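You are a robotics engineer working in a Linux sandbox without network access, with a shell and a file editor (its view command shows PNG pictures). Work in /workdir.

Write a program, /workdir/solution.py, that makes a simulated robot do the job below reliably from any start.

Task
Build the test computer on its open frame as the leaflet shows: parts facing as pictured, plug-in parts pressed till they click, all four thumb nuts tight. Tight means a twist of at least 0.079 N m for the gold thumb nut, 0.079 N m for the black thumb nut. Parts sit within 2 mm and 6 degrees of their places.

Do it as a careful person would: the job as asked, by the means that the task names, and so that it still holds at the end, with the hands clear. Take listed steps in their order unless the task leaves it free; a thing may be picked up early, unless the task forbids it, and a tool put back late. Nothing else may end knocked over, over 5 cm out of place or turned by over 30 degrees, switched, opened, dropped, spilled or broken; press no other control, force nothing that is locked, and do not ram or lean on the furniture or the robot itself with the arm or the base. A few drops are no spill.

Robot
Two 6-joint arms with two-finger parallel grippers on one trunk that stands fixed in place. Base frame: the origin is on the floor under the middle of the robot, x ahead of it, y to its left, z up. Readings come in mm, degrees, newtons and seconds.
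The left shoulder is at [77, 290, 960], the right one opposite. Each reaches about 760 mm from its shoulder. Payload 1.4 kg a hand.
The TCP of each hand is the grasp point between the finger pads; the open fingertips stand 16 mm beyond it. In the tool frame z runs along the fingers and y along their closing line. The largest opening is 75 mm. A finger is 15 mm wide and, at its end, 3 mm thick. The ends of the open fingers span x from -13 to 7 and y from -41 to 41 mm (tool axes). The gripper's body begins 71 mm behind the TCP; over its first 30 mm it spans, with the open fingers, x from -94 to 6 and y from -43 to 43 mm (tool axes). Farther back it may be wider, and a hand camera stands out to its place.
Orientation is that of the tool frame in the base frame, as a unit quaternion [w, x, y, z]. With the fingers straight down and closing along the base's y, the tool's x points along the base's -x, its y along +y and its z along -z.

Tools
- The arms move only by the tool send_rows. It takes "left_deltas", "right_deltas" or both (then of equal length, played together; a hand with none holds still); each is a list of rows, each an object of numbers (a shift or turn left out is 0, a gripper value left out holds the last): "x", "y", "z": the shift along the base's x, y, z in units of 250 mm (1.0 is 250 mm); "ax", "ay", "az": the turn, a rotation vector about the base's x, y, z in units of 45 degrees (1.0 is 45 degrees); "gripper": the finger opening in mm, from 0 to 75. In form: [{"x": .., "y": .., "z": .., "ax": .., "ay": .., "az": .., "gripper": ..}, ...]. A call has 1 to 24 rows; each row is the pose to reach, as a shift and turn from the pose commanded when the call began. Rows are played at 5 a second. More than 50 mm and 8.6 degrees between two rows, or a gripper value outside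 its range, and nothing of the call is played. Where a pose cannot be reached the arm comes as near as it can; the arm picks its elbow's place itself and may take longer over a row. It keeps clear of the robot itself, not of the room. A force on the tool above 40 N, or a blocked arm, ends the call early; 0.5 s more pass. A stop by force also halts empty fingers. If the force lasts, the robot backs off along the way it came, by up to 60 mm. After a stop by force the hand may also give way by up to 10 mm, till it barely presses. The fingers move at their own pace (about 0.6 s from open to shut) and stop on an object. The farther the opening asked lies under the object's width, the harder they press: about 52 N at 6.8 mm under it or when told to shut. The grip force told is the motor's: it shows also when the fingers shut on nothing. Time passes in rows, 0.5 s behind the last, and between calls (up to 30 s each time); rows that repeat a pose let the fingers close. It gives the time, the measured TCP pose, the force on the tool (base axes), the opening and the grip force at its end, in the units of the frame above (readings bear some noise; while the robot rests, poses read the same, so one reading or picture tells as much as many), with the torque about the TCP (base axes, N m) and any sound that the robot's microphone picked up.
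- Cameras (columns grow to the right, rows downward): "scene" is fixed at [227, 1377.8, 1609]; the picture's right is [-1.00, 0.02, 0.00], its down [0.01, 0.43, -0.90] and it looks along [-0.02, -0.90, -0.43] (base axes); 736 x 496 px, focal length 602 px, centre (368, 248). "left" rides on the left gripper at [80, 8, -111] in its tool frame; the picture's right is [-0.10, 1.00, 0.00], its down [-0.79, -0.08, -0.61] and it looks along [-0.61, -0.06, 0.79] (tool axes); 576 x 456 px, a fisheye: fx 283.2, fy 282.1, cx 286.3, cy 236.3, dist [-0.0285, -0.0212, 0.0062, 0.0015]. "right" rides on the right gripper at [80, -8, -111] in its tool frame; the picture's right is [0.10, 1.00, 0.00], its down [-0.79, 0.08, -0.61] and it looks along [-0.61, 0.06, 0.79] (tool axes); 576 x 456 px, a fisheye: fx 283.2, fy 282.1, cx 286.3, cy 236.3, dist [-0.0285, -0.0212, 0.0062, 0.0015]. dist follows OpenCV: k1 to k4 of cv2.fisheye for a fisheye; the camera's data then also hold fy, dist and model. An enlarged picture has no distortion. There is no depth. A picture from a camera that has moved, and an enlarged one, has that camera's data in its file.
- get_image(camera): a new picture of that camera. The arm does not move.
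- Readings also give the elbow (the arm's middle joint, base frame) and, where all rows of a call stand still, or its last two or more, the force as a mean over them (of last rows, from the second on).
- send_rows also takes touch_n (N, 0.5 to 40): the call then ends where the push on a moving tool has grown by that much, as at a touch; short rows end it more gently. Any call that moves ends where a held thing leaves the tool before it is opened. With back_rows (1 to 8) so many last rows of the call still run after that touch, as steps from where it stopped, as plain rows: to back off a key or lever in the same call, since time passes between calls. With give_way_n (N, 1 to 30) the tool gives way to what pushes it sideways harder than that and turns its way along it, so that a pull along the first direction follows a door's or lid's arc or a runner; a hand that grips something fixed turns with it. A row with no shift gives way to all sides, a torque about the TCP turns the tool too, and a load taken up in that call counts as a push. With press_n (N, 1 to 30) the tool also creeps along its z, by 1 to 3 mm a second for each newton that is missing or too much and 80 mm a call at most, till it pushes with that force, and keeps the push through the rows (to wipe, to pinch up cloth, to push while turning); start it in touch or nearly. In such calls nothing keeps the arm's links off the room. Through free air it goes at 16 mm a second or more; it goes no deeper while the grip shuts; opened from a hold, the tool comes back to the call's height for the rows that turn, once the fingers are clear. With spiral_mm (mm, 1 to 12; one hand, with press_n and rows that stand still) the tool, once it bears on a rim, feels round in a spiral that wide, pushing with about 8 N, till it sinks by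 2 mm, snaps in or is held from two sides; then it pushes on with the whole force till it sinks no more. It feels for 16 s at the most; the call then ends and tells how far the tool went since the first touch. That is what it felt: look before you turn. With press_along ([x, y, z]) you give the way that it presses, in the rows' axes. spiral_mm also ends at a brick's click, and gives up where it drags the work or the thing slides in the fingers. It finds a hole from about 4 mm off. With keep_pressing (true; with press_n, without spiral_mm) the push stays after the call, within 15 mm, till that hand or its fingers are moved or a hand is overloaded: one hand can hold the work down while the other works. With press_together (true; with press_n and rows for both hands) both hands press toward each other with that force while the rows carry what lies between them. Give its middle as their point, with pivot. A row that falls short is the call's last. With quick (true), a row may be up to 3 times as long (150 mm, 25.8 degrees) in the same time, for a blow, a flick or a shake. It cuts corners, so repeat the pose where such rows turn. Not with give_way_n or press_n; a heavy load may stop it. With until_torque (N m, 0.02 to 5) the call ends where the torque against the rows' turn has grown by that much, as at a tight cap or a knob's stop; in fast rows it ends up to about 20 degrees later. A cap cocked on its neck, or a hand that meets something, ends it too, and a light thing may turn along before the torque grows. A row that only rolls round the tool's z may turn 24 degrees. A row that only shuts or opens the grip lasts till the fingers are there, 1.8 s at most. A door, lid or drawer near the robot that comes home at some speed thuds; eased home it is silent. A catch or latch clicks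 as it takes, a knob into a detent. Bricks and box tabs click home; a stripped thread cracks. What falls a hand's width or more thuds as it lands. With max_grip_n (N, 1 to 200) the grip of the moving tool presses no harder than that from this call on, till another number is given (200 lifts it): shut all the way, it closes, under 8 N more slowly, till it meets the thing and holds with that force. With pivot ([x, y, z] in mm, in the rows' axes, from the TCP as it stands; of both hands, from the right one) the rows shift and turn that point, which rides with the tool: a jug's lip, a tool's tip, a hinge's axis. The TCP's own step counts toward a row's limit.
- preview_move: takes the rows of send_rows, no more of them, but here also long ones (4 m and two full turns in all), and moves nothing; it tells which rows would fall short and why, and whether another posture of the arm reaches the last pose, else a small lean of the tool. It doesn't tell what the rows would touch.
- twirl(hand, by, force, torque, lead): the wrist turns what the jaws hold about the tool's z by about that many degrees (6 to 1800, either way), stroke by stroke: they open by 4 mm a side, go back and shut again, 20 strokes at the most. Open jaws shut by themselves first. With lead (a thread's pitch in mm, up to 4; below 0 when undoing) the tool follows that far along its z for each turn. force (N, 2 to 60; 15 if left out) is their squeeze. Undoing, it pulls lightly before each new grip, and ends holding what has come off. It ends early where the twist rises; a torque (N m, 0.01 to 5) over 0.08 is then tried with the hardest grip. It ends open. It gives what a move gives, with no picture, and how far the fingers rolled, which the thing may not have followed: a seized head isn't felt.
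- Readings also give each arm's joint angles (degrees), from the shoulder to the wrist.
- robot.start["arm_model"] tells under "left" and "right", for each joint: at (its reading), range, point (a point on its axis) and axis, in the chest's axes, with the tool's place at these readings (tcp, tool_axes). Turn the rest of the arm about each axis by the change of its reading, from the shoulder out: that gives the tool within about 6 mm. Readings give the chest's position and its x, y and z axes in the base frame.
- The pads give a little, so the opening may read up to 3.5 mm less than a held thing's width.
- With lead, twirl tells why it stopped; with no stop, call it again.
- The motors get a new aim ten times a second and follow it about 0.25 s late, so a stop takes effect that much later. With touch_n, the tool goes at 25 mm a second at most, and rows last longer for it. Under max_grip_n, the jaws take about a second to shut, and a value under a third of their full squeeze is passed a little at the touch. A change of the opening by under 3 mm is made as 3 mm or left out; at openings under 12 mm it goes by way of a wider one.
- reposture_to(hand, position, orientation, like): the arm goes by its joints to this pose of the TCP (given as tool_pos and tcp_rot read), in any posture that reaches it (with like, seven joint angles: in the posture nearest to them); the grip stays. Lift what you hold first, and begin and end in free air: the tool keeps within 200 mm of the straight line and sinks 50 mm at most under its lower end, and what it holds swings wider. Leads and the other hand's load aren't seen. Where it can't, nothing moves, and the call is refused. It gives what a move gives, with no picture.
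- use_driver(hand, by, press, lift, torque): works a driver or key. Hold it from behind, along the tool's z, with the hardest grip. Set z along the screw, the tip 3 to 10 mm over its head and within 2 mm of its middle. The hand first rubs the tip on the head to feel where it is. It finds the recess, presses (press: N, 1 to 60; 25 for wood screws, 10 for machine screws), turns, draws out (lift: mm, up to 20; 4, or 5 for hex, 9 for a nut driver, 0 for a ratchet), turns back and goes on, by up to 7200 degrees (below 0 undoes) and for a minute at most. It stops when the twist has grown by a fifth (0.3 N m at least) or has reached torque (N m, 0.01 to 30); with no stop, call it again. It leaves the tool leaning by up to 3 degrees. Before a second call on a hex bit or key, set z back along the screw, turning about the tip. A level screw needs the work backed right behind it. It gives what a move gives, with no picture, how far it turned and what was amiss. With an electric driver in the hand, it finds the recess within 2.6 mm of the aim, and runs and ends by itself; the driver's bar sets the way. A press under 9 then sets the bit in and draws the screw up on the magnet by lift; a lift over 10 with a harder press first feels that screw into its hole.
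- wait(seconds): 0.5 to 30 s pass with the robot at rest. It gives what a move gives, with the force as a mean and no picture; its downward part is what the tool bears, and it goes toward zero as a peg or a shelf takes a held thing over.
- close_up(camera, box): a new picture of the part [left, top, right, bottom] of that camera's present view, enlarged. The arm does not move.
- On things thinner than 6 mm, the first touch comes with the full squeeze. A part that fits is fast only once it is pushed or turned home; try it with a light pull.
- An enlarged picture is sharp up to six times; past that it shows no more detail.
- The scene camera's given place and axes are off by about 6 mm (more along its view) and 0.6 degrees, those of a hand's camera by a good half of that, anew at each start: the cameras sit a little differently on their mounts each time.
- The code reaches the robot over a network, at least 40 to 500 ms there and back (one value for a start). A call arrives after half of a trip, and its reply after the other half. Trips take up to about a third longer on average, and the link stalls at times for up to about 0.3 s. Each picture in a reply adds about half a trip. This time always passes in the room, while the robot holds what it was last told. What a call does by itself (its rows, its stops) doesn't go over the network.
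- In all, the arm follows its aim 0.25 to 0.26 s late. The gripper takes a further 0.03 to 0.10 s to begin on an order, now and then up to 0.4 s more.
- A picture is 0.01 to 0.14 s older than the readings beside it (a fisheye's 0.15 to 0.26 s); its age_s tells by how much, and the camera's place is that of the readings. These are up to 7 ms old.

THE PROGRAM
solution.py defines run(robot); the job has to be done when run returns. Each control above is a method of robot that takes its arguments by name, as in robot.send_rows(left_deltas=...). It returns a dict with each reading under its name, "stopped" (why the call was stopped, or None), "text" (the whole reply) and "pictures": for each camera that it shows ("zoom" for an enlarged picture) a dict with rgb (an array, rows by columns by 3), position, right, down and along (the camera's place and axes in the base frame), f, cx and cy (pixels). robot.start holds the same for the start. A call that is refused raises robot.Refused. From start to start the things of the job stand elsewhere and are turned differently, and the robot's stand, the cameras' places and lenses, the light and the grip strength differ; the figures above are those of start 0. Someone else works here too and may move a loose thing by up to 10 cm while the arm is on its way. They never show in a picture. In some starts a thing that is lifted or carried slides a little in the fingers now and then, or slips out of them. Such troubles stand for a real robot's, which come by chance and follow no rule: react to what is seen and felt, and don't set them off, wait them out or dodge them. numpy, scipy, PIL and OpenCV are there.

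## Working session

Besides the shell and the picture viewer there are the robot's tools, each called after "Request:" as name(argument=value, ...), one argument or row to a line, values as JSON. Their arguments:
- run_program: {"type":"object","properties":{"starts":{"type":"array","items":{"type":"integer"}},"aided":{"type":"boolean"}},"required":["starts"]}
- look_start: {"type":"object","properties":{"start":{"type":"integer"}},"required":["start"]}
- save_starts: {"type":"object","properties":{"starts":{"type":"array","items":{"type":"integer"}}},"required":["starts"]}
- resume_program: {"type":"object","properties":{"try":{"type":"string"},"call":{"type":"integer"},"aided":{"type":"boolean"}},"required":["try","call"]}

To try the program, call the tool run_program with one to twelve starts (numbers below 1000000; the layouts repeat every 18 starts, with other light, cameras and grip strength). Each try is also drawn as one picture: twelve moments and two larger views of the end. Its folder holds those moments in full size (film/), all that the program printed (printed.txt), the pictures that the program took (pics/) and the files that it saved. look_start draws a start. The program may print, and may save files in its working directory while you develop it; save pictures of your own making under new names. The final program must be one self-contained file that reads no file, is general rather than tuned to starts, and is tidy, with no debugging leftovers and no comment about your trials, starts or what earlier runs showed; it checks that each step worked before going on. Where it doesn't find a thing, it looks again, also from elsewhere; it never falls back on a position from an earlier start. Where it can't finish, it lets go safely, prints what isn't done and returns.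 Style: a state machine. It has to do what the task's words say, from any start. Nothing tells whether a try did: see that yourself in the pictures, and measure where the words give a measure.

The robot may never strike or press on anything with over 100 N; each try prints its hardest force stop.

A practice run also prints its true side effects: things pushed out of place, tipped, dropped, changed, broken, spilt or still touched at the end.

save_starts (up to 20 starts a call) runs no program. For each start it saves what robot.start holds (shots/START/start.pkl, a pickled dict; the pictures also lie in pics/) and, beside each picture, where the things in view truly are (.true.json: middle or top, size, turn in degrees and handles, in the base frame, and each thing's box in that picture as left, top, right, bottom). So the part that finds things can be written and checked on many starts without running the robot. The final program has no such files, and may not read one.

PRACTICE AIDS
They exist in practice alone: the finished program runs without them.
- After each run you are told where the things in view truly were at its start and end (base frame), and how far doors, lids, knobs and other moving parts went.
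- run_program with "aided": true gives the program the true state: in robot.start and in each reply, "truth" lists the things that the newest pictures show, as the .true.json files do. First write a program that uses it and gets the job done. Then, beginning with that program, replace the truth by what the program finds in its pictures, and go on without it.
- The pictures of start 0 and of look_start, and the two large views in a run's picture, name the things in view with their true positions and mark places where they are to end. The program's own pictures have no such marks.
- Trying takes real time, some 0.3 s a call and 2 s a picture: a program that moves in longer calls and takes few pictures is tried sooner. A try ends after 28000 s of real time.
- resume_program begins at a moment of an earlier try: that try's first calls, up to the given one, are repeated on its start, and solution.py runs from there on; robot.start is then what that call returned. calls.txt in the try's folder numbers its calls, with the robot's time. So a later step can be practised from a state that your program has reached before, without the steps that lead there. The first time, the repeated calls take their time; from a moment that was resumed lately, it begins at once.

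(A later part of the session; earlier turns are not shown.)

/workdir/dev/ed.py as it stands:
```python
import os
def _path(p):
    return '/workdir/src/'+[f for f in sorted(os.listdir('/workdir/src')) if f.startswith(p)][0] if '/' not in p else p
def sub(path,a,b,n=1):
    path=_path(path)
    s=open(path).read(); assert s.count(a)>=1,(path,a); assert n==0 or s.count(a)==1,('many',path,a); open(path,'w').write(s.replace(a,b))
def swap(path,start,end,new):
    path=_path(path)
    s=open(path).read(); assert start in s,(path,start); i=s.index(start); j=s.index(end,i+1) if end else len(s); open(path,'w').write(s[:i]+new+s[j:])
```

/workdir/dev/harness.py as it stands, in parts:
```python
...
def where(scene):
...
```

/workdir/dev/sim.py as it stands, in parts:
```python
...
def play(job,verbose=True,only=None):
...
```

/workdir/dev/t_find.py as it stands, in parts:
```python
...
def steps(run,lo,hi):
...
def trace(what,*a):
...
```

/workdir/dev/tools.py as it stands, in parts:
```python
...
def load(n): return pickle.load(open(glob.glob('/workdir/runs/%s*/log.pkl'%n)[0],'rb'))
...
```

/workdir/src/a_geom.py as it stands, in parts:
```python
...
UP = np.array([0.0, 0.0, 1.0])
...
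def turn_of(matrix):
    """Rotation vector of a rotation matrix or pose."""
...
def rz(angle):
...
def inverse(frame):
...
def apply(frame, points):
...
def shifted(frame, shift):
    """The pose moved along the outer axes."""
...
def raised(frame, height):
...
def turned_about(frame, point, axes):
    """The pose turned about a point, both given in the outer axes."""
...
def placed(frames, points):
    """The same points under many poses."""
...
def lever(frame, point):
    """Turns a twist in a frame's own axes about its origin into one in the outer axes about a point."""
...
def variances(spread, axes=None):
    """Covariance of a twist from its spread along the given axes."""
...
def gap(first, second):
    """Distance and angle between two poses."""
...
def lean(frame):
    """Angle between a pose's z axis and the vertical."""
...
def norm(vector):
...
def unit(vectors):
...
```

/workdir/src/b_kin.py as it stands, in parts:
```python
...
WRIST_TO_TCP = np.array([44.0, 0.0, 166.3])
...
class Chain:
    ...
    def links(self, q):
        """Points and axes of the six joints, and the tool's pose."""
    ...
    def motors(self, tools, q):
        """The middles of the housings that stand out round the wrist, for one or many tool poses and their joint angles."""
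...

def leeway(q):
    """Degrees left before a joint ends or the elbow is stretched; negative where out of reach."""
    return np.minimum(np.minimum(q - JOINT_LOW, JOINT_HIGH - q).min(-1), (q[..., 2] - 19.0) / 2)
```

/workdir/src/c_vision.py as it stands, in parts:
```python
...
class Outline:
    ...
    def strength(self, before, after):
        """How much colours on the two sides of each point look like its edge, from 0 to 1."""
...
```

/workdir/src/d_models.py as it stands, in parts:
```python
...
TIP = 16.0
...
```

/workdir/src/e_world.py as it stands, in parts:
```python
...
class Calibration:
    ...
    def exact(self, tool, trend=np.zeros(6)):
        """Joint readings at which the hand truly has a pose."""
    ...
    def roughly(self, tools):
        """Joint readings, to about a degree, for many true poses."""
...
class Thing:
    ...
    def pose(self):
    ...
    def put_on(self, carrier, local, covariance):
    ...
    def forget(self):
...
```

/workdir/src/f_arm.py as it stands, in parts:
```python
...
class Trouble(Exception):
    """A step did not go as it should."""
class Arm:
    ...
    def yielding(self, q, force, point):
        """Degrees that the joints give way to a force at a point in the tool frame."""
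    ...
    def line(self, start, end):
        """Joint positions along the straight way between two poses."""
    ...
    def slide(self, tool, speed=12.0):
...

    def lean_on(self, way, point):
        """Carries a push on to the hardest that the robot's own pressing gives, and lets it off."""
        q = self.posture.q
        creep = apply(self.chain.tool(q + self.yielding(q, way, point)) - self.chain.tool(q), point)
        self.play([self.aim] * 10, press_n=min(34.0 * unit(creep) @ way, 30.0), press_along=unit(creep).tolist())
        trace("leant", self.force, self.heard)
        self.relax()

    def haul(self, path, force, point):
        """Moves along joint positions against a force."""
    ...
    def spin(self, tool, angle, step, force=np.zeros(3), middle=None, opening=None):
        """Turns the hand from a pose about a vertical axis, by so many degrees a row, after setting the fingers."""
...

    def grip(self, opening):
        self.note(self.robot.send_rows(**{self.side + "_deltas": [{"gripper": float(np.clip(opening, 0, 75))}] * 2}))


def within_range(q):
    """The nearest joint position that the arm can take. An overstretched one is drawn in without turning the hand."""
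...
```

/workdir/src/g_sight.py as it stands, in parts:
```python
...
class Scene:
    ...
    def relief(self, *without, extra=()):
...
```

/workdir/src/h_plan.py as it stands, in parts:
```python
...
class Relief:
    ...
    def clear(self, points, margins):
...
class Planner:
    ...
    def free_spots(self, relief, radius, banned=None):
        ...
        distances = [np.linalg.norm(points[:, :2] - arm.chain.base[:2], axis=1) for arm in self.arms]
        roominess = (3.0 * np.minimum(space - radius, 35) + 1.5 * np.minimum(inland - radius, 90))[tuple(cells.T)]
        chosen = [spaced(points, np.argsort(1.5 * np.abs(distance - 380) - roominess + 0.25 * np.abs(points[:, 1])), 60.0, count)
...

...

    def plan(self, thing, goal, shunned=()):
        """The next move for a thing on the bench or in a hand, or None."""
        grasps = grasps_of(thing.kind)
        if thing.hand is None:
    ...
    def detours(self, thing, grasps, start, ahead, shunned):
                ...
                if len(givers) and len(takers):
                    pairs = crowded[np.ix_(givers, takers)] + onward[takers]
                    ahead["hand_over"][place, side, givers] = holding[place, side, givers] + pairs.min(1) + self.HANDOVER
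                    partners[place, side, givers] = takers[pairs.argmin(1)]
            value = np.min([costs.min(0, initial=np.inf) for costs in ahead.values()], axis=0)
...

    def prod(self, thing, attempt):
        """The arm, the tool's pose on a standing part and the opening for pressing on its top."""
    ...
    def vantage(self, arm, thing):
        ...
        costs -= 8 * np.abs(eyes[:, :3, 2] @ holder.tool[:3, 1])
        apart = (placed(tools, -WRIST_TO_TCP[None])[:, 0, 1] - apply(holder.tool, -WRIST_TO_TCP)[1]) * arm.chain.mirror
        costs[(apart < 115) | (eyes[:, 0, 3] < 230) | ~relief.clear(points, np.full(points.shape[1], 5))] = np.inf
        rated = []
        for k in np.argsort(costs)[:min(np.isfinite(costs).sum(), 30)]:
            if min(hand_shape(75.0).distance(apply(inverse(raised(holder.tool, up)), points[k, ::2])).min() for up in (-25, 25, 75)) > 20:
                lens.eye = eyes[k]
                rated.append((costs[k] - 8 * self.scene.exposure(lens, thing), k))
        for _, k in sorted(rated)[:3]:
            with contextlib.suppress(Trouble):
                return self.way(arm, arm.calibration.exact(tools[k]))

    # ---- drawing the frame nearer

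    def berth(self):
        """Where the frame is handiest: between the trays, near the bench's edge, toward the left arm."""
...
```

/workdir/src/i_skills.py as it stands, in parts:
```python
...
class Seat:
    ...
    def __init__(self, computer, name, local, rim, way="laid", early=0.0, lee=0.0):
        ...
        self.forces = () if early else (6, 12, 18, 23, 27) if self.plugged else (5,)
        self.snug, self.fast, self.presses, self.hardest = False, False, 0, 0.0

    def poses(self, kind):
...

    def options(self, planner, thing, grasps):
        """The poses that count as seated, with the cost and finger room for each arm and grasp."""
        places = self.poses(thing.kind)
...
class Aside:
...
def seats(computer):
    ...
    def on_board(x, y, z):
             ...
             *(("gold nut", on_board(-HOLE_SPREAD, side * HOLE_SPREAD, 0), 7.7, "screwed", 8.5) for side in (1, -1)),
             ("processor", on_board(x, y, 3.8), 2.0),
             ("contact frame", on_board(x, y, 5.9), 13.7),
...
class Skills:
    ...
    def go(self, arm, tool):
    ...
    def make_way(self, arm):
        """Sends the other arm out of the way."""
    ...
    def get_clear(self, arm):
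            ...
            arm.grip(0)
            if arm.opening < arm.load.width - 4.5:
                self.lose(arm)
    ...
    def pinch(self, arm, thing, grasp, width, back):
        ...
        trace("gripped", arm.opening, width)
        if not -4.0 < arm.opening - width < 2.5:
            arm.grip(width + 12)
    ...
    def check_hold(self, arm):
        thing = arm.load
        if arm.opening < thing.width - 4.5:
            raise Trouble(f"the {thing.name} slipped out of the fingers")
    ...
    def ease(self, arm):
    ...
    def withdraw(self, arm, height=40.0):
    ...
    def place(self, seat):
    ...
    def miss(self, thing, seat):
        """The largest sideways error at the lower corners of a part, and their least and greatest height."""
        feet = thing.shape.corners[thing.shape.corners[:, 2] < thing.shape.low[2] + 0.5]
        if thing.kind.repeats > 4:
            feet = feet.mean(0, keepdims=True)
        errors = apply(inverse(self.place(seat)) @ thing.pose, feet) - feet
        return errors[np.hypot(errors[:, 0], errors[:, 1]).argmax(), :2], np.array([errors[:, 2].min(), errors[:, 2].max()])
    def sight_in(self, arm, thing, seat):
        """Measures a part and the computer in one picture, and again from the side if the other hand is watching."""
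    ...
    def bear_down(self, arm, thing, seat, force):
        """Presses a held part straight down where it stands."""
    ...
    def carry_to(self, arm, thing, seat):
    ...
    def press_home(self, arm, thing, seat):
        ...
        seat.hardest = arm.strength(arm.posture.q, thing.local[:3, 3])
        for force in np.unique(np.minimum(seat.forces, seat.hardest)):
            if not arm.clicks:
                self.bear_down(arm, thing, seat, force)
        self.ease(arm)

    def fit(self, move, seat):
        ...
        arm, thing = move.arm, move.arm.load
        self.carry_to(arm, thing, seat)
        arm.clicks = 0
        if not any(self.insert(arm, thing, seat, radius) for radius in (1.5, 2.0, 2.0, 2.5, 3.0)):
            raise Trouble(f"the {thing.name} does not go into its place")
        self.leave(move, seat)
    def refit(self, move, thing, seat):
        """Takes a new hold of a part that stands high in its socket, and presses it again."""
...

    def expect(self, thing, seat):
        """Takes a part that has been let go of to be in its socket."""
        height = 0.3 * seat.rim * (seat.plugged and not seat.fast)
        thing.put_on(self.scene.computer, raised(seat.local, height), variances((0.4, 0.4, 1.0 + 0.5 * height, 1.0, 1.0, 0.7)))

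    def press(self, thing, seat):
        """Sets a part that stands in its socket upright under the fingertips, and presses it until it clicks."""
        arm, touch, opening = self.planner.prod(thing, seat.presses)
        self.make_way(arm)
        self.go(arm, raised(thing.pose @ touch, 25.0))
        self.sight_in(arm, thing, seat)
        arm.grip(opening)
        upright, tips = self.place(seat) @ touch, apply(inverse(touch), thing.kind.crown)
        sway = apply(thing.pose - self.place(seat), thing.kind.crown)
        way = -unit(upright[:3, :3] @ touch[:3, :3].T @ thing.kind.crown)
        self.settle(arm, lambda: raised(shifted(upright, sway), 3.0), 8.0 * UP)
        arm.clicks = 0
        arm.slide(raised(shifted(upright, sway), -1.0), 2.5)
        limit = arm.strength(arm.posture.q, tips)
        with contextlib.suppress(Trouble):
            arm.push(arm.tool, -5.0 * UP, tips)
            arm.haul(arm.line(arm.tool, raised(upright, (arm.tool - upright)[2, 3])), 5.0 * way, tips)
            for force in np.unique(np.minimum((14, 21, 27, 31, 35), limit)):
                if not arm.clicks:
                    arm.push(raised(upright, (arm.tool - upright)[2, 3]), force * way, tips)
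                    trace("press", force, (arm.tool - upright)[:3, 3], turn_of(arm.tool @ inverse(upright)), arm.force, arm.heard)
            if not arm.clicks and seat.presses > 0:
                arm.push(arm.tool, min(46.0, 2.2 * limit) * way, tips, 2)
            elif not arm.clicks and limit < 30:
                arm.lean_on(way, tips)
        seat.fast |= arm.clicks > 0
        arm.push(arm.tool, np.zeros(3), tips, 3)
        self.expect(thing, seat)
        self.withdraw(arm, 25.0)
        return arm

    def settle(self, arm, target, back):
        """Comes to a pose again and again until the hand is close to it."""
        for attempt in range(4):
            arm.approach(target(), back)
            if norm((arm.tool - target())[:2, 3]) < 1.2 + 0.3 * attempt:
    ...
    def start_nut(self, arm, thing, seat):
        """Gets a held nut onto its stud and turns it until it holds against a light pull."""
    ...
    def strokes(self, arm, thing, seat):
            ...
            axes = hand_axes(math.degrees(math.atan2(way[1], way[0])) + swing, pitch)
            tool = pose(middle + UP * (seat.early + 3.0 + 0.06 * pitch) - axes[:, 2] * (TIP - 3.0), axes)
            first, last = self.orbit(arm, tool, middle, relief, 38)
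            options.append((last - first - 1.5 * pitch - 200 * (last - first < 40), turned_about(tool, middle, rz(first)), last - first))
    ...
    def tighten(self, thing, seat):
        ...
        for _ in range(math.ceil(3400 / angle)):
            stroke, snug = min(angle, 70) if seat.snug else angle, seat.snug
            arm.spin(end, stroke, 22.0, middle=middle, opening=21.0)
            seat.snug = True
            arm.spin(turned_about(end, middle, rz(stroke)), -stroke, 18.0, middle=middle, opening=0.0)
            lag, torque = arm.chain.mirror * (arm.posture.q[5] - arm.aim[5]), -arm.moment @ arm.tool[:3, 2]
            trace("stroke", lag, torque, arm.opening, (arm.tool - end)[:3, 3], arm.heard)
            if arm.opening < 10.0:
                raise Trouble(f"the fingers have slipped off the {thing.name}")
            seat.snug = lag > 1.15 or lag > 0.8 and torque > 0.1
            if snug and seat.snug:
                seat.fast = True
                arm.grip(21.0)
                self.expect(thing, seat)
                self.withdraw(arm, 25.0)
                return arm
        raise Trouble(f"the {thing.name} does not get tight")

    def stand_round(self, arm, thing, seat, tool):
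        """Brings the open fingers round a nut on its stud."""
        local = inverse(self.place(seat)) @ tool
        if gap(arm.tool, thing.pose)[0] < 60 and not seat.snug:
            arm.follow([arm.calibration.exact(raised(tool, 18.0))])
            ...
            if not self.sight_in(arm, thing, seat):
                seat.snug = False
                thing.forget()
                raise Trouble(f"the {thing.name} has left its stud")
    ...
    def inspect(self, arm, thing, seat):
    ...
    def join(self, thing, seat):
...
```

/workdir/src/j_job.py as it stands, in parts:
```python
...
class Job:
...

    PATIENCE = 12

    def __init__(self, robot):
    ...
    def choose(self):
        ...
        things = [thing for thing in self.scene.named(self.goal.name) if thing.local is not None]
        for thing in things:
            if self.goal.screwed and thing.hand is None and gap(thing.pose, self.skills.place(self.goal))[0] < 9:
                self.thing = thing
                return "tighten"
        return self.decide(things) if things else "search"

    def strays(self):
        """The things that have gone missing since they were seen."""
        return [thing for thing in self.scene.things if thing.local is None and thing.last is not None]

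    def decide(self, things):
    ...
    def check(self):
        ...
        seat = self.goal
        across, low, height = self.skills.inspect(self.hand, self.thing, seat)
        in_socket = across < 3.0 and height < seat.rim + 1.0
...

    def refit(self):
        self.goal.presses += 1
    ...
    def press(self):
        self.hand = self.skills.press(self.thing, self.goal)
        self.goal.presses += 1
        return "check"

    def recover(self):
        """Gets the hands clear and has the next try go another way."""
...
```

```bash
cd /workdir && cat /tmp/w2.py; sed -n '/^class Kind/,/^def /p' src/d_parts.py; sed -n '/^def card_model/,/^def /p;/^def nut_model/,/^def /p;/^def fan_model/,/^def /p;/^def hand_body/,/^def hand_shape/p' src/d_models.py; grep -n "FINGER_LEVELS\|^TIP" src/d_models.py src/c_vision.py src/a_geom.py
```

```text
exec(open('/tmp/w.py').read().split("for run in")[0])
for run in ['047_start18','047_start24','049_start23','049_start24','050_start25','050_start28','051_start27','051_start34']:
    L=open('/workdir/runs/%s/printed.txt'%run).read().splitlines()
    for i,l in enumerate(L):
        if l.startswith('== checkpoint') and ' hand_over ' in l:
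            n=int(l.split()[2]); e=min([k for k in range(i+1,len(L)) if L[k].startswith('== checkpoint')]+[len(L)])
            bad=any('other arm' in x for x in L[i:e])
            job=ck(run,n); mv=job.move; B=mv.arm; A=job.skills.other(B)
            if job.thing.hand is None: continue
            qa=A.calibration.exact(mv.place@inverse(job.thing.local)); out=[]
            for back in (0,55):
                qb=B.calibration.exact(mv.place@mv.grasp@backed(back))
                sa,sb=segs(A.chain,qa),segs(B.chain,qb)
                d=sorted((round(dist(sa[a],sb[b])),a,b) for a in sa for b in sb if 'fing' not in (a,b))
                out.append(d[:2])
            print(run,n,job.thing.name,'BAD' if bad else '',out)
class Kind:
    """A sort of thing: its shape, telling colours, weight in newtons, how often it repeats round z and where to press it."""

    def __init__(self, shape, colours, weight, pinches=(), repeats=1, centre=None, rests=None, crown=(0, 0)):
        self.shape, self.weight, self.pinches, self.repeats = shape, weight, pinches, repeats
        self.marks = [Mark(shape, colour) for colour in np.reshape(colours, (-1, 3)).astype(float)]
        self.centre = shape.middle if centre is None else np.array(centre, float)
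        self.rests = rests or self.find_rests()
        above = np.array([(*crown, 150.0)]) + [(x, y, 0) for x in (-3, 0, 3) for y in (-3, 0, 3)]
        self.crown = np.array([*crown, 150 - min(150, *(shape.cast(point, -UP[None])[0][0] for point in above))])

    def skin(self):
        """Points on its outside, for checking that it is carried clear."""
        hull = ConvexHull(self.shape.corners)
        sides = self.shape.corners[np.vstack([hull.simplices[:, :2], hull.simplices[:, 1:], hull.simplices[:, ::2]])]
        points = np.vstack([self.shape.corners[hull.vertices], points_along(sides, 6.0)[0]])
        return points[spaced(points, range(len(points)), 9.0, 400)]

    def stands(self):
        """The poses in which it may be left. A small thing may also be left leaning, to fall onto its foot."""
        turns = [pose(axes=rz(angle)) for angle in range(0, 360, 360 // min(self.repeats, 4))]
        stands = [rest @ each for rest in self.rests for each in ([pose()] if rest[2, 2] > 0.99 else turns) if rest[2, 2] > -0.9]
        leaning = [pose(axes=turn(21.0 * rz(angle)[:, 0])) for angle in range(0, 360, 90) if self.shape.radius < 20]
        return stands, [raised(frame, -apply(frame, self.shape.corners)[:, 2].min()) for frame in leaning]

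    def find_rests(self):
        """The poses in which it lies firmly on a level top, upright ones first."""
        hull = ConvexHull(self.shape.corners)
        rests, seen = [], []
        for plane in sorted(hull.equations, key=lambda plane: plane[2]):
            down = plane[:3]
            key = np.r_[down[2], math.hypot(*down[:2]) * np.exp(1j * self.repeats * math.atan2(down[1], down[0]))]
            if any(np.abs(key - other).max() < 0.1 for other in seen):
                continue
            hinge = np.cross(down, -UP) if abs(down[2]) < 0.9999 else np.array([1.0, 0.0, 0.0])
            rest = pose(axes=turn(unit(hinge) * math.degrees(math.acos(np.clip(-down[2], -1, 1)))))
            centre, corners = apply(rest, self.centre), apply(rest, self.shape.corners)
            floor = corners[:, 2].min()
            foot = cv2.convexHull(corners[corners[:, 2] < floor + 0.1, :2].astype(np.float32))
            if cv2.pointPolygonTest(foot, tuple(centre[:2]), True) > 0.09 * (centre[2] - floor):
                seen.append(key)
                rests.append(shifted(rest, (-centre[0], -centre[1], -floor)))
        return rests


ALONG_X, ALONG_Y = (1, 0, 0), (0, 1, 0)


def square_pinches(width, zs):
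def hand_body():
    """Gripper body, wrist and camera in the tool frame."""
    return [box((-94, 7), (-43, 43), (-101, -62), None, sharp=False),
            rod(-44, 0, 60, (-200, -86), None, sides=8, sharp=False),
            box((-20, 75), (-12, 12), (-150, -125), None, sharp=False),
            box((-18, 18), (-20, 20), (-25, -1), None, pose((80, 0, -111), ry(-37)), sharp=False)]


@functools.lru_cache(maxsize=64)
def hand_shape(opening):
def nut_model(colour):
    return Shape([rod(0, 0, 13.55, (0, 13.55), colour), rod(0, 0, (13.55, 10.1), (13.55, 14.85), colour),
                  rod(0, 0, 4.5, (-0.02, 1), PITCH, sides=10)])


def heat_sink_model():
def card_model():
    return Shape([box((-72, 70.2), (-0.8, 0.8), (9.3, 68), (128, 60, 62)), box((-42.5, 42.5), (-0.8, 0.8), (0, 9.3), CONTACTS),
                  box((-66, 43.5), (0.8, 15.9), (16.2, 66), BLACK), box((70.2, 71.2), (-1.8, 17), (9.6, 77.4), SILVER),
                  box((57, 70.2), (0.8, 12.1), (24, 52.6), (42, 74, 125))])


CRADLE_AT = (-34.0, 0.0, 28.0)


def cooler_model():
def fan_model():
    """Origin: the fan's middle. The grille with the bright hub faces -x."""
    solids = [box((-12.5, 12.5), (-40, 40), (-40, 40), (46, 48, 48))]
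    for side, hub in ((-1, SILVER), (1, (46, 48, 48))):
        face = pose((12.5 * side, 0, 0), ry(90 * side))
        solids += [rod(0, 0, 75, (0, 0.02), None, face, sharp=False), rod(0, 0, 27.6, (0, 0.5), hub, face, sharp=side < 0)]
        solids += [rod(i * 35.4, j * 35.4, 6, (0, 0.05), SILVER, face, sides=10) for i in (1, -1) for j in (1, -1)]
    return Shape(solids)


def board_tray_model():
src/d_models.py:7:TIP = 16.0
src/d_models.py:8:FINGER_LEVELS = ((TIP, -5.9, 0.1, 2.8), (-11.3, -29.7, 0.9, 7.6), (-52.0, -65.4, 3.5, 24.5))
src/d_models.py:24:                 for z, back, inner, outer in FINGER_LEVELS]
```

```bash
cd /workdir && mkdir -p old/ctx19 && cp src/*.py old/ctx19/ && grep -E "^stroke|^strokes|left the tool|^Trouble in 'tighten" runs/051_start34/printed.txt | cut -c1-150 | awk '{printf "%s\n", $0}' | head -64 | cut -c1-90; sed -n '/def is_loose/,/def /p;/def grounded/,/def /p' src/g_sight.py; head -22 src/a_geom.py
```

```text
strokes left -0.77 110
stroke 0.35 0.1 12.6 [0.24 0.85 1.55] 
stroke 0.19 0.07 12.9 [0.15 0.45 1.25] 
stroke 0.04 0.06 12.9 [0.24 0.15 1.14] 
stroke 0.62 0.05 12.6 [ 0.01 -0.24  1.27] 
stroke 0.36 0.15 12.9 [ 0.31 -0.96  1.32] 
stroke 0.42 0.11 12.9 [-0.07  0.05  0.62] 
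stroke 0.48 0.09 12.6 [-0.19 -0.46  2.49] 
stroke 0.41 0.17 12.6 [ 0.31 -0.44  1.43] 
stroke 0.16 0.11 12.9 [0.24 0.54 1.62] 
stroke 0.12 -0.07 12.6 [ 0.23 -0.36  1.76] 
stroke 0.22 0.09 12.6 [0.13 0.36 0.83] 
stroke 0.51 0.06 12.9 [0.23 0.34 2.56] 
stroke 0.16 0.05 12.6 [0.13 0.25 1.05] 
stroke 0.51 0.11 12.6 [0.13 0.15 1.03] 
stroke 0.2 0.12 12.9 [-0.27 -0.06  0.65] 
stroke 0.39 0.11 12.9 [0.14 0.24 0.82] 
stroke 0.45 0.12 12.6 [ 0.21 -0.76  1.85] 
stroke 0.37 0.15 12.6 [0.14 0.14 1.5 ] 
stroke 1.04 0.09 12.6 [0.13 0.45 1.16] 
stroke 0.74 0.09 12.0 [-0.62  1.53  2.65] 
   #299 send_rows [] stopped in row 11 (left hand): the held thing left the tool; the comm
Trouble in 'tighten': the left arm was stopped: stopped in row 11 (left hand): the held th
strokes left -0.77 110
   #308 send_rows [] stopped in row 8 (left hand): the held thing left the tool; the comma
Trouble in 'tighten': the left arm was stopped: stopped in row 8 (left hand): the held thi
strokes left -0.77 110
stroke 1.11 0.1 12.0 [0.07 0.42 3.28] 
   #319 send_rows [] stopped in row 11 (left hand): the held thing left the tool; the comm
Trouble in 'tighten': the left arm was stopped: stopped in row 11 (left hand): the held th
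strokes left -0.77 110
   #328 send_rows [] stopped in row 8 (left hand): the held thing left the tool; the comma
Trouble in 'tighten': the left arm was stopped: stopped in row 8 (left hand): the held thi
strokes left -0.77 110
   #337 send_rows [] stopped in row 8 (left hand): the held thing left the tool; the comma
Trouble in 'tighten': the left arm was stopped: stopped in row 8 (left hand): the held thi
strokes left -0.94 160
stroke 0.39 0.09 12.6 [ 0.76 -1.42  2.98] 
stroke 0.43 -0.01 12.6 [ 0.67 -0.52  2.39] 
stroke 0.48 -0.04 12.9 [ 0.88 -0.62  2.05] 
stroke 0.41 0.01 12.6 [ 0.99 -0.03  2.65] 
stroke 0.18 0.01 12.6 [ 0.67 -0.93  2.12] 
stroke 0.51 0.05 12.9 [ 0.88 -0.03  2.17] 
stroke 0.29 0.02 12.9 [ 0.98 -0.44  2.17] 
stroke 0.27 -0.04 12.6 [ 0.67 -0.22  2.22] 
stroke 0.38 -0.02 12.6 [ 0.87 -0.42  2.81] 
stroke 0.27 0.02 12.6 [ 0.79 -0.46  2.34] 
stroke 0.44 0.03 12.3 [ 0.57 -0.13  2.86] 
stroke 0.05 0.01 12.3 [ 0.88 -0.22  2.37] 
stroke 1.3 0.16 12.3 [ 0.67 -0.49  3.22] 
stroke 1.65 0.16 12.6 [ 0.51  3.59 -0.  ] 
   #564 send_rows [] stopped in row 6 (left hand): the held thing left the tool; the comma
Trouble in 'deliver': the left arm was stopped: stopped in row 6 (left hand): the held thi
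strokes left -0.98 230
stroke 0.65 -0.03 12.9 [0.51 0.4  0.51] 
stroke 0.34 0.01 12.9 [0.22 0.31 0.73] 
stroke 0.22 0.02 12.9 [0.51 0.3  1.46] 
stroke 0.37 0.01 12.9 [-0.58  0.31  0.  ] 
stroke 0.5 -0.04 12.6 [-0.28  0.2   1.04] 
stroke 0.23 -0.02 12.9 [-0.99 -0.11  0.53] 
stroke 0.28 -0.03 12.6 [0.11 0.39 1.68] 
stroke 0.08 -0.04 12.6 [-0.18  0.61 -0.65] 
stroke 0.27 -0.01 12.9 [ 0.31  0.6  -0.13] 
stroke 1.66 0.2 12.6 [2.13 1.71 1.97] 
    def grounded(self, thing):
        """A thing's pose, raised out of the mat or tray if it has been measured a little too low."""
        floor = min(self.bare.heights(thing.middle), BENCH_TOP + 4.0)
        return raised(thing.pose, max(floor - apply(thing.pose, thing.shape.corners)[:, 2].min(), 0.0))

    def is_loose(self, thing):
    def is_loose(self, thing):
        """Whether a thing is out of the places in the trays."""
        return not any(gap(home, thing.pose)[0] < 25 and lean(thing.pose) < 25 for home in self.homes(thing))

    def distrust(self, point):
import contextlib
import copy
import functools
import itertools
import math

import cv2
import numpy as np
from scipy.sparse import coo_matrix
from scipy.sparse.csgraph import dijkstra
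from scipy.spatial import ConvexHull
from scipy.spatial.transform import Rotation

# ------------------------------------------------------------------ geometry
# Poses are 4x4 matrices, lengths are millimetres and angles are degrees.

UP = np.array([0.0, 0.0, 1.0])


def turn(vector):
    """Rotation matrix of a rotation vector."""
    return cv2.Rodrigues(np.radians(np.asarray(vector, float)))[0]
```

```bash
cd /workdir && cat > /tmp/e19.py <<'EOF'
exec(open('/workdir/dev/ed.py').read())
# --- arm
sub('f_','''    def lean_on(self, way, point):
        """Carries a push on to the hardest that the robot's own pressing gives, and lets it off."""
        q = self.posture.q
        creep = apply(self.chain.tool(q + self.yielding(q, way, point)) - self.chain.tool(q), point)
        self.play([self.aim] * 10, press_n=min(34.0 * unit(creep) @ way, 30.0), press_along=unit(creep).tolist())
''','''    def lean_on(self, way, sway, point):
        """Carries a push on to the hardest that the robot's own pressing gives, swings it to both sides and lets it off."""
        q = self.posture.q
        creep = apply(self.chain.tool(q + self.yielding(q, way, point)) - self.chain.tool(q), point)
        shares = np.r_[np.zeros(8), np.sin(np.linspace(0, 2 * np.pi, 16))]
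        self.play([self.aim + self.yielding(q, share * sway, point) for share in shares],
                  press_n=min(35.0 * unit(creep) @ way, 30.0), press_along=unit(creep).tolist())
''')
sub('f_','''    def grip(self, opening):
''','''    def holds(self, width):
        """Whether the shut fingers stand far enough apart to have a thing of some width between them."""
        return self.opening > max(0.85 * width - 1.5, width - 7.0)

    def grip(self, opening):
''')
# --- kinematics
sub('b_','''

def leeway(q):''','''
    def bones(self, q):
        """Points along the middles of the forearm, the wrist, its motor and the hand."""
        points, _, tool = self.links(q)
        wrist = points[4]
        ends = (points[2:4], (points[3], wrist), (wrist, self.motors(tool, q)[1]), (wrist, wrist + 100.0 * tool[:3, 2]))
        return np.vstack([np.linspace(first, last, 8) for first, last in ends])


def leeway(q):''')
sub('a_','from scipy.spatial import ConvexHull\n','from scipy.spatial import ConvexHull\nfrom scipy.spatial.distance import cdist\n')
# --- planner
sub('h_plan','''        apart = (placed(tools, -WRIST_TO_TCP[None])[:, 0, 1] - apply(holder.tool, -WRIST_TO_TCP)[1]) * arm.chain.mirror
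        costs[(apart < 115) | (eyes[:, 0, 3] < 230) | ~relief.clear(points, np.full(points.shape[1], 5))] = np.inf
''','''        apart = (placed(tools, -WRIST_TO_TCP[None])[:, 0, 1] - apply(holder.tool, -WRIST_TO_TCP)[1]) * arm.chain.mirror
        costs[(apart < 115) | (eyes[:, 0, 3] < 230) | ~relief.clear(points, np.full(points.shape[1], 5))] = np.inf
        postures = (holder.goal + holder.yielding(holder.goal, -25.0 * UP, np.zeros(3)), holder.goal,
                    within_range(holder.calibration.exact(raised(holder.tool, 80.0))))
        busy = np.vstack([holder.chain.bones(q) for q in postures])
        for k in np.flatnonzero(np.isfinite(costs)):
            costs[k] += np.inf if cdist(busy, arm.chain.bones(arm.calibration.roughly(tools[k]))).min() < 122.0 else 0.0
''')
sub('h_plan','''                    pairs = crowded[np.ix_(givers, takers)] + onward[takers]
''','''                    pairs = crowded[np.ix_(givers, takers)] + onward[takers]
                    pairs += self.jostling(side, meetings[place] @ grasps.frames[givers], meetings[place] @ grasps.frames[takers])
''')
sub('h_plan','''    def plan(self, thing, goal, shunned=()):
''','''    def jostling(self, side, own, others):
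        """For all pairs of poses of one hand and of the other, a cost for the closeness of their cameras and wrist motors."""
        bulges = [np.concatenate([placed(tools, arm.calibration.mount[None, :3, 3]),
                                  arm.chain.motors(tools, arm.calibration.roughly(tools))[:, :2]], axis=1).reshape(-1, 3)
                  for arm, tools in ((self.arms[side], own), (self.arms[1 - side], others))]
        apart = cdist(*bulges).reshape(len(own), 3, len(others), 3).min((1, 3))
        return np.where(apart > 60.0, np.maximum(80.0 - apart, 0.0) / 5, np.inf)

    def plan(self, thing, goal, shunned=()):
''')
sub('h_plan','1.5 * np.minimum(inland - radius, 90)','1.5 * np.minimum(inland - radius, 130)')
# --- skills
sub('i_','''self.snug, self.fast, self.presses, self.hardest = False, False, 0, 0.0
''','''self.snug, self.fast, self.presses, self.hardest, self.turned = False, False, 0, 0.0, 0.0
''')
sub('i_','''    def options(self, planner, thing, grasps):
        """The poses that count as seated,''','''    def align(self, thing):
        """Of the poses that count as seated, settles on the one that is most like a part's."""
        self.local = inverse(self.computer.pose) @ min(self.poses(thing.kind), key=lambda place: gap(place, thing.pose)[1])

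    def holds(self, across, low, high):
        """Whether a part has its foot in the socket, going by its sideways error and its least and greatest height."""
        return across < 3.0 and high < self.rim + 1.0 or across < 6.5 and low < self.rim - 2.5 and high < self.rim + 1.0

    def options(self, planner, thing, grasps):
        """The poses that count as seated,''')
sub('i_','("processor", on_board(x, y, 3.8), 2.0)','("processor", on_board(x, y, 3.3), 2.5)')
sub('i_','if arm.opening < arm.load.width - 4.5:','if not arm.holds(arm.load.width):')
sub('i_','if not -4.0 < arm.opening - width < 2.5:','if not arm.holds(width) or arm.opening > width + 2.5:')
sub('i_','if arm.opening < thing.width - 4.5:','if not arm.holds(thing.width):')
sub('i_','''        for force in np.unique(np.minimum(seat.forces, seat.hardest)):
            if not arm.clicks:
                self.bear_down(arm, thing, seat, force)
        self.ease(arm)
''','''        with contextlib.suppress(Trouble):
            for force in np.unique(np.minimum(seat.forces, seat.hardest)):
                if not arm.clicks:
                    self.bear_down(arm, thing, seat, force)
            self.ease(arm)
''')
swap('i_','    def expect(self, thing, seat):','    def settle(self, arm, target, back):','''    def expect(self, thing, seat):
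        """Takes a part that has been let go of to stand in its socket, where one with a narrow foot may lean."""
        height, feet = 0.3 * seat.rim * (seat.plugged and not seat.fast), thing.shape.feet
        leaning = np.clip(140.0 / np.ptp(feet, axis=0)[1::-1], 1.0, 1.0 if seat.fast else 4.0)
        about_foot = lever(shifted(self.place(seat), self.place(seat)[:3, :3] @ feet.mean(0)), apply(self.place(seat), thing.shape.middle))
        doubt = about_foot @ variances((0.4, 0.4, 1.0 + 0.5 * height, *leaning, 0.7)) @ about_foot.T
        thing.put_on(self.scene.computer, raised(seat.local, height), doubt)

    def press(self, thing, seat):
        """Sets a part that stands in its socket upright under the fingertips, and presses it until it clicks."""
        arm, touch, opening = self.planner.prod(thing, seat.presses)
        self.make_way(arm)
        self.go(arm, raised(thing.pose @ touch, 25.0))
        self.expect(thing, seat)
        self.sight_in(arm, thing, seat)
        arm.grip(opening)
        upright, tips = self.place(seat) @ touch, apply(inverse(touch), thing.kind.crown)
        leaning = shifted(upright, apply(thing.pose - self.place(seat), thing.kind.crown))
        way = -unit(self.place(seat)[:3, :3] @ thing.kind.crown)
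        self.settle(arm, lambda: raised(leaning, 3.0), 8.0 * UP)
        arm.clicks = 0
        arm.slide(raised(leaning, -1.0), 2.5)
        with contextlib.suppress(Trouble):
            arm.push(arm.tool, -5.0 * UP, tips)
            arm.haul(arm.line(arm.tool, raised(upright, (arm.tool - upright)[2, 3])), 5.0 * way, tips)
        self.force_home(arm, upright, tips, way, self.place(seat)[:3, np.ptp(thing.shape.feet, axis=0)[:2].argmin()], seat.presses)
        seat.fast |= arm.clicks > 0
        arm.push(arm.tool, np.zeros(3), tips, 3)
        self.expect(thing, seat)
        self.withdraw(arm, 25.0)
        return arm

    def force_home(self, arm, upright, tips, way, across, attempt):
        """Pushes with the fingertips until there is a click: ever harder, then swinging across the socket, in late attempts briskly."""
        def push(force, rows=5):
            if not arm.clicks:
                arm.push(raised(upright, (arm.tool - upright)[2, 3]), force, tips, rows)
                trace("press", force, (arm.tool - upright)[:3, 3], turn_of(arm.tool @ inverse(upright)), arm.force, arm.heard)

        limit = arm.strength(arm.posture.q, tips)
        if limit > 20.0:
            with contextlib.suppress(Trouble):
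                for force in np.unique(np.minimum((14, 21, 27, 31, 35), limit)):
                    push(force * way)
                for share in (0.07, -0.07, 0.14, -0.14) if limit > 27.0 else ():
                    push(min(limit, 34.0) * (way + share * across), 6)
        if limit < 34.0 or attempt > 0:
            with contextlib.suppress(Trouble):
                push(min(0.75 * limit, 24.0) * way)
                if not arm.clicks:
                    arm.lean_on(way, 4.0 * across, tips)
        if attempt > 1:
            with contextlib.suppress(Trouble):
                push(min(0.6 * limit, 18.0) * way)
                push(min(2.2 * limit, 46.0) * (way + 0.06 * (attempt % 3 - 1) * across), 2)

''')
sub('i_','''        feet = thing.shape.corners[thing.shape.corners[:, 2] < thing.shape.low[2] + 0.5]
        if thing.kind.repeats > 4:
            feet = feet.mean(0, keepdims=True)
''','''        feet = thing.shape.feet.mean(0, keepdims=True) if thing.kind.repeats > 4 else thing.shape.feet
''')
sub('i_','''            tool = pose(middle + UP * (seat.early + 3.0 + 0.06 * pitch) - axes[:, 2] * (TIP - 3.0), axes)
''','''            tool = pose(middle + UP * (seat.early + 3.0 + 0.4 * (pitch > 0)) - axes @ (0.1 * pitch, 0.0, TIP - 3.0), axes)
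''')
swap('i_','''            stroke, snug = min(angle, 70) if seat.snug else angle, seat.snug''','''    def stand_round(self''','''            stroke, snug = min(angle, 70) if seat.snug else angle, seat.snug
            arm.spin(end, stroke, 22.0, middle=middle, opening=21.0)
            seat.turned, held = seat.turned + stroke, False
            with contextlib.suppress(Trouble):
                arm.spin(turned_about(end, middle, rz(stroke)), -stroke, 18.0, middle=middle, opening=0.0)
                held = arm.holds(thing.width)
            lag, torque = arm.chain.mirror * (arm.posture.q[5] - arm.aim[5]), -arm.moment @ arm.tool[:3, 2]
            trace("stroke", held, seat.turned, lag, torque, arm.opening, (arm.tool - end)[:3, 3], arm.heard)
            seat.snug = lag > 1.15 or lag > 0.8 and torque > 0.1 if held else seat.turned > 1700
            if snug and seat.snug:
                seat.fast = True
                arm.grip(21.0)
                self.expect(thing, seat)
                self.withdraw(arm, 25.0)
                return arm
            if not held:
                arm.grip(21.0)
                raise Trouble(f"the fingers have slipped off the {thing.name}")
        raise Trouble(f"the {thing.name} does not get tight")

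''')
sub('i_','''        if gap(arm.tool, thing.pose)[0] < 60 and not seat.snug:''','''        if gap(arm.tool, thing.pose)[0] < 60 and not seat.turned:''')
sub('i_','''                seat.snug = False
                thing.forget()''','''                seat.snug = False
                thing.forget()''')
sub('i_','''        self.carry_to(arm, thing, seat)
        self.start_nut(arm, thing, seat)
''','''        self.carry_to(arm, thing, seat)
        seat.snug, seat.turned = False, 0.0
        self.start_nut(arm, thing, seat)
''')
# --- job
swap('j_','''        for thing in things:
            if self.goal.screwed and''','''        return self.decide(things) if things else "search"''','''        for thing in things:
            if thing.hand is None and gap(thing.pose, self.skills.place(self.goal))[0] < 9 + self.goal.rim * self.goal.plugged:
                self.thing = thing
                if self.goal.screwed or self.goal.fast:
                    return "accept" if self.goal.fast else "tighten"
                self.goal.align(thing)
                across, heights = self.skills.miss(thing, self.goal)
                if self.goal.plugged and self.goal.holds(norm(across), *heights) and self.goal.presses < self.PRESSES:
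                    return "press"
''')
sub('j_','    PATIENCE = 12\n','    PATIENCE, PRESSES = 12, 6\n')
swap('j_','''        across, low, height = self.skills.inspect(''','''    def refit(self):''','''        across, low, high = self.skills.inspect(self.hand, self.thing, seat)
        if seat.plugged and seat.holds(across, low, high):
            if len(seat.forces) > 1 and not (seat.fast or seat.presses) and low > 4.0 and seat.hardest < max(seat.forces):
                return "refit"
            if seat.presses < (high > 2.2 if seat.fast else self.PRESSES):
                return "press"
        if not seat.fast and (across > 2.0 or high > 2.0 or low + high > seat.rim):
            if across == np.inf:
                self.thing.forget()
            raise Trouble(f"the {self.thing.name} does not sit right")
        if seat.plugged and not seat.fast:
            print(f"Not sure: the {seat.name} is down in its socket, but no click was heard")
        return "accept"

    def accept(self):
        self.skills.join(self.thing, self.steps.pop(0))
        self.troubles, self.searches, self.coaxings, self.shunned, self.set_aside = 0, 0, 0, [], []
        return "choose"

''')
sub('j_','''        self.hand = self.skills.press(self.thing, self.goal)
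        self.goal.presses += 1
        return "check"''','''        try:
            self.hand = self.skills.press(self.thing, self.goal)
        finally:
            self.goal.presses += 1
        return "check"''')
EOF
python3 /tmp/e19.py && sed -n '/^class Shape/,/^def /p' src/c_vision.py src/d_models.py src/a_geom.py | head -50; sed -n '/def roughly/,/def /p;/def exact/,/def /p' src/e_world.py
```

```text
class Shape:
    """A thing made of convex solids."""

    def __init__(self, solids):
        self.solids = solids
        counts = np.array([len(s.offsets) for s in solids])
        self.first = np.r_[0, np.cumsum(counts)[:-1]]
        self.normals = np.vstack([s.normals for s in solids])
        self.offsets = np.concatenate([s.offsets for s in solids])
        self.colours = np.repeat([s.colour for s in solids], counts, axis=0)
        drawn = [(s, k) for s, k in zip(solids, self.first) if s.sharp] or [(solids[0], 0)]
        self.edges = np.concatenate([s.edges for s, _ in drawn])
        self.faces = np.vstack([s.faces + k for s, k in drawn])
        self.soft = np.concatenate([s.soft for s, _ in drawn])
        self.corners = np.vstack([s.corners for s in solids])
        self.low, self.high = self.corners.min(0), self.corners.max(0)
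        self.middle, self.radius = (self.low + self.high) / 2, norm(self.high - self.low) / 2
        self.centres = np.array([s.corners.mean(0) for s in solids])
        self.radii = np.array([np.linalg.norm(s.corners - s.corners.mean(0), axis=1).max() for s in solids])

    def cast(self, origin, rays):
        """Distance along each ray to the shape, and the face that it meets."""
        depth, face = np.full(len(rays), np.inf), np.zeros(len(rays), int)
        toward = self.centres - origin
        near = (toward ** 2).sum(1) - (rays @ toward.T) ** 2 <= self.radii ** 2
        for k in np.flatnonzero(near.any(0)):
            solid, chosen = self.solids[k], np.flatnonzero(near[:, k])
            slope = rays[chosen] @ solid.normals.T
            slope[slope == 0] = 1e-12
            reach = (solid.offsets - solid.normals @ origin) / slope
            entering = np.where(slope < 0, reach, -np.inf)
            enter, leave = entering.max(1), np.where(slope > 0, reach, np.inf).min(1)
            hit = (enter < leave) & (enter > 0) & (enter < depth[chosen])
            depth[chosen[hit]] = enter[hit]
            face[chosen[hit]] = self.first[k] + entering[hit].argmax(1)
        return depth, face

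    def distance(self, points):
        """Distance of points from the shape, a little short near corners and negative inside."""
        heights = points @ self.normals.T - self.offsets
        return np.maximum.reduceat(heights, self.first, axis=1).min(1)


def joined(things):
    def exact(self, tool, trend=np.zeros(6)):
        """Joint readings at which the hand truly has a pose."""
        true = q = self.chain.joints(inverse(self.stand()) @ tool)
        for _ in range(3):
            q = true - self.errors(Posture(q, trend))
        return q

    def roughly(self, tools):
    def roughly(self, tools):
        """Joint readings, to about a degree, for many true poses."""
        true = self.chain.joints(inverse(self.stand()) @ tools)
        offsets, scales = self.values[self.JOINTS].reshape(5, 6)[:2]
        q = true - offsets - scales * (true - self.USUAL) / 50
        q[..., 2] = np.minimum(q[..., 2], 19.0 + 4.0 * (true[..., 2] - 14.5))
        return q

    def leeway(self, tools):
```

```bash
cd /workdir && grep -h -o "heard[^']*" runs/04[5-9]*/printed.txt runs/05*/printed.txt | sed 's/[0-9.]\+/N/g' | sort | uniq -c | sort -rn | head -20; grep -B7 -A6 "pop" runs/04[5-9]*/printed.txt runs/05*/printed.txt | cut -c1-200 | head -60
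```

```text
     77 heard: snap
      5 heard: thud
      2 heard
      1 heard: thud, thud
      1 heard: pop
runs/049_start23/printed.txt-lower [ 1.42 -0.8 ] [4.32 4.62] [ 1.9 -0.2 -2.2] 
runs/049_start23/printed.txt-bear 4.0 [-0.77  0.8 ] [1.22 2.36] [ 0.  -0.3 -1.5] 
runs/049_start23/printed.txt-lower [-0.29  0.1 ] [1.16 1.74] [ 0.9 -0.6 -0.8] 
runs/049_start23/printed.txt-bear 6.0 [-0.54  0.39] [0.61 1.72] [0.3 1.1 2.4] 
runs/049_start23/printed.txt-bear 12.0 [-1.13  1.75] [-1.3   0.42] [-2.8  0.5  7.9] 
runs/049_start23/printed.txt-   #1112 send_rows ['heard: snap'] None []
runs/049_start23/printed.txt-bear 18.0 [-0.79  1.62] [-4.   -1.76] [-1.6  0.4 14.7] heard: snap
runs/049_start23/printed.txt:   #1114 send_rows ['heard: pop'] None []
runs/049_start23/printed.txt-== checkpoint 1115 check cooler t=2603 real=4263
runs/049_start23/printed.txt-!!!! TIME CAP
```

```bash
cd /workdir && ls runs/049_start23 | grep -v "^m[0-9]\|^ck" ; sed -n '1108,1117p' runs/049_start23/calls.txt | cut -c1-250; grep -n "choose cooler" runs/049_start23/printed.txt | cut -c1-200; cat runs/049_start23/ck1115.txt | head -20
```

```text
calls.txt
film
film.png
pics
printed.txt
solution.py
1108 2587.6 s send_rows
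1109 2590.4 s send_rows
1110 2592.3 s send_rows
1111 2594.3 s send_rows
1112 2596.3 s send_rows
1113 2597.9 s send_rows
1114 2599.3 s send_rows
1115 2602.9 s send_rows
779:choose cooler
786:choose cooler pick right 42.84 46.4 [ 0.69  0.55 -0.48] [ 722.23 -239.69  805.98]
793:choose cooler hand_over left 36.12 51.8 [-0.25 -0.82 -0.52] [370.3  -86.32 957.26]
801:choose cooler put_down left 21.8 49.2 [ 0.82  0.18 -0.54] [685.08  -5.08 751.8 ]
804:choose cooler pick left 6.72 49.2 [ 0.24 -0.62 -0.74] [681.05  -4.69 751.8 ]
811:choose cooler deliver left 2.03 49.2 [ 0.   -0.25 -0.97] [496.78 109.02 769.96]
t: 2602.9
left_tool_pos: [514.0, 105.8, 919.2]
left_tcp_rot: [0.093, 0.677, 0.723, -0.098]
left_ft_force: [-1.1, 0.2, -1.0]
left_moment: [-0.03, -0.08, 0.02]
left_gripper_width: 48.9
left_gripper_force: 0.0
left_joint angles: [22.8, 57.8, 0.0, 31.2, 84.8, 75.7, -62.6]
left_elbow: [284.0, 205.9, 1101.0]
right_tool_pos: [350.0, -431.1, 998.6]
right_tcp_rot: [0.064, 0.087, 0.994, -0.006]
right_ft_force: [-0.8, 0.8, -0.2]
right_moment: [0.02, 0.0, 0.04]
right_gripper_width: 50.5
right_gripper_force: 0.1
right_joint angles: [-23.4, 13.1, 0.0, 84.8, 74.9, 88.3, -13.3]
right_elbow: [133.0, -331.9, 1216.9]
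left joints allow a turn about the tool's z of: [50.0, 0.0]
chest position: [-0.0, 0.0, 960.2]
chest axes: [[1.0, 0.0, 0.0], [0.0, 1.0, 0.0], [0.0, 0.0, 1.0]]
```

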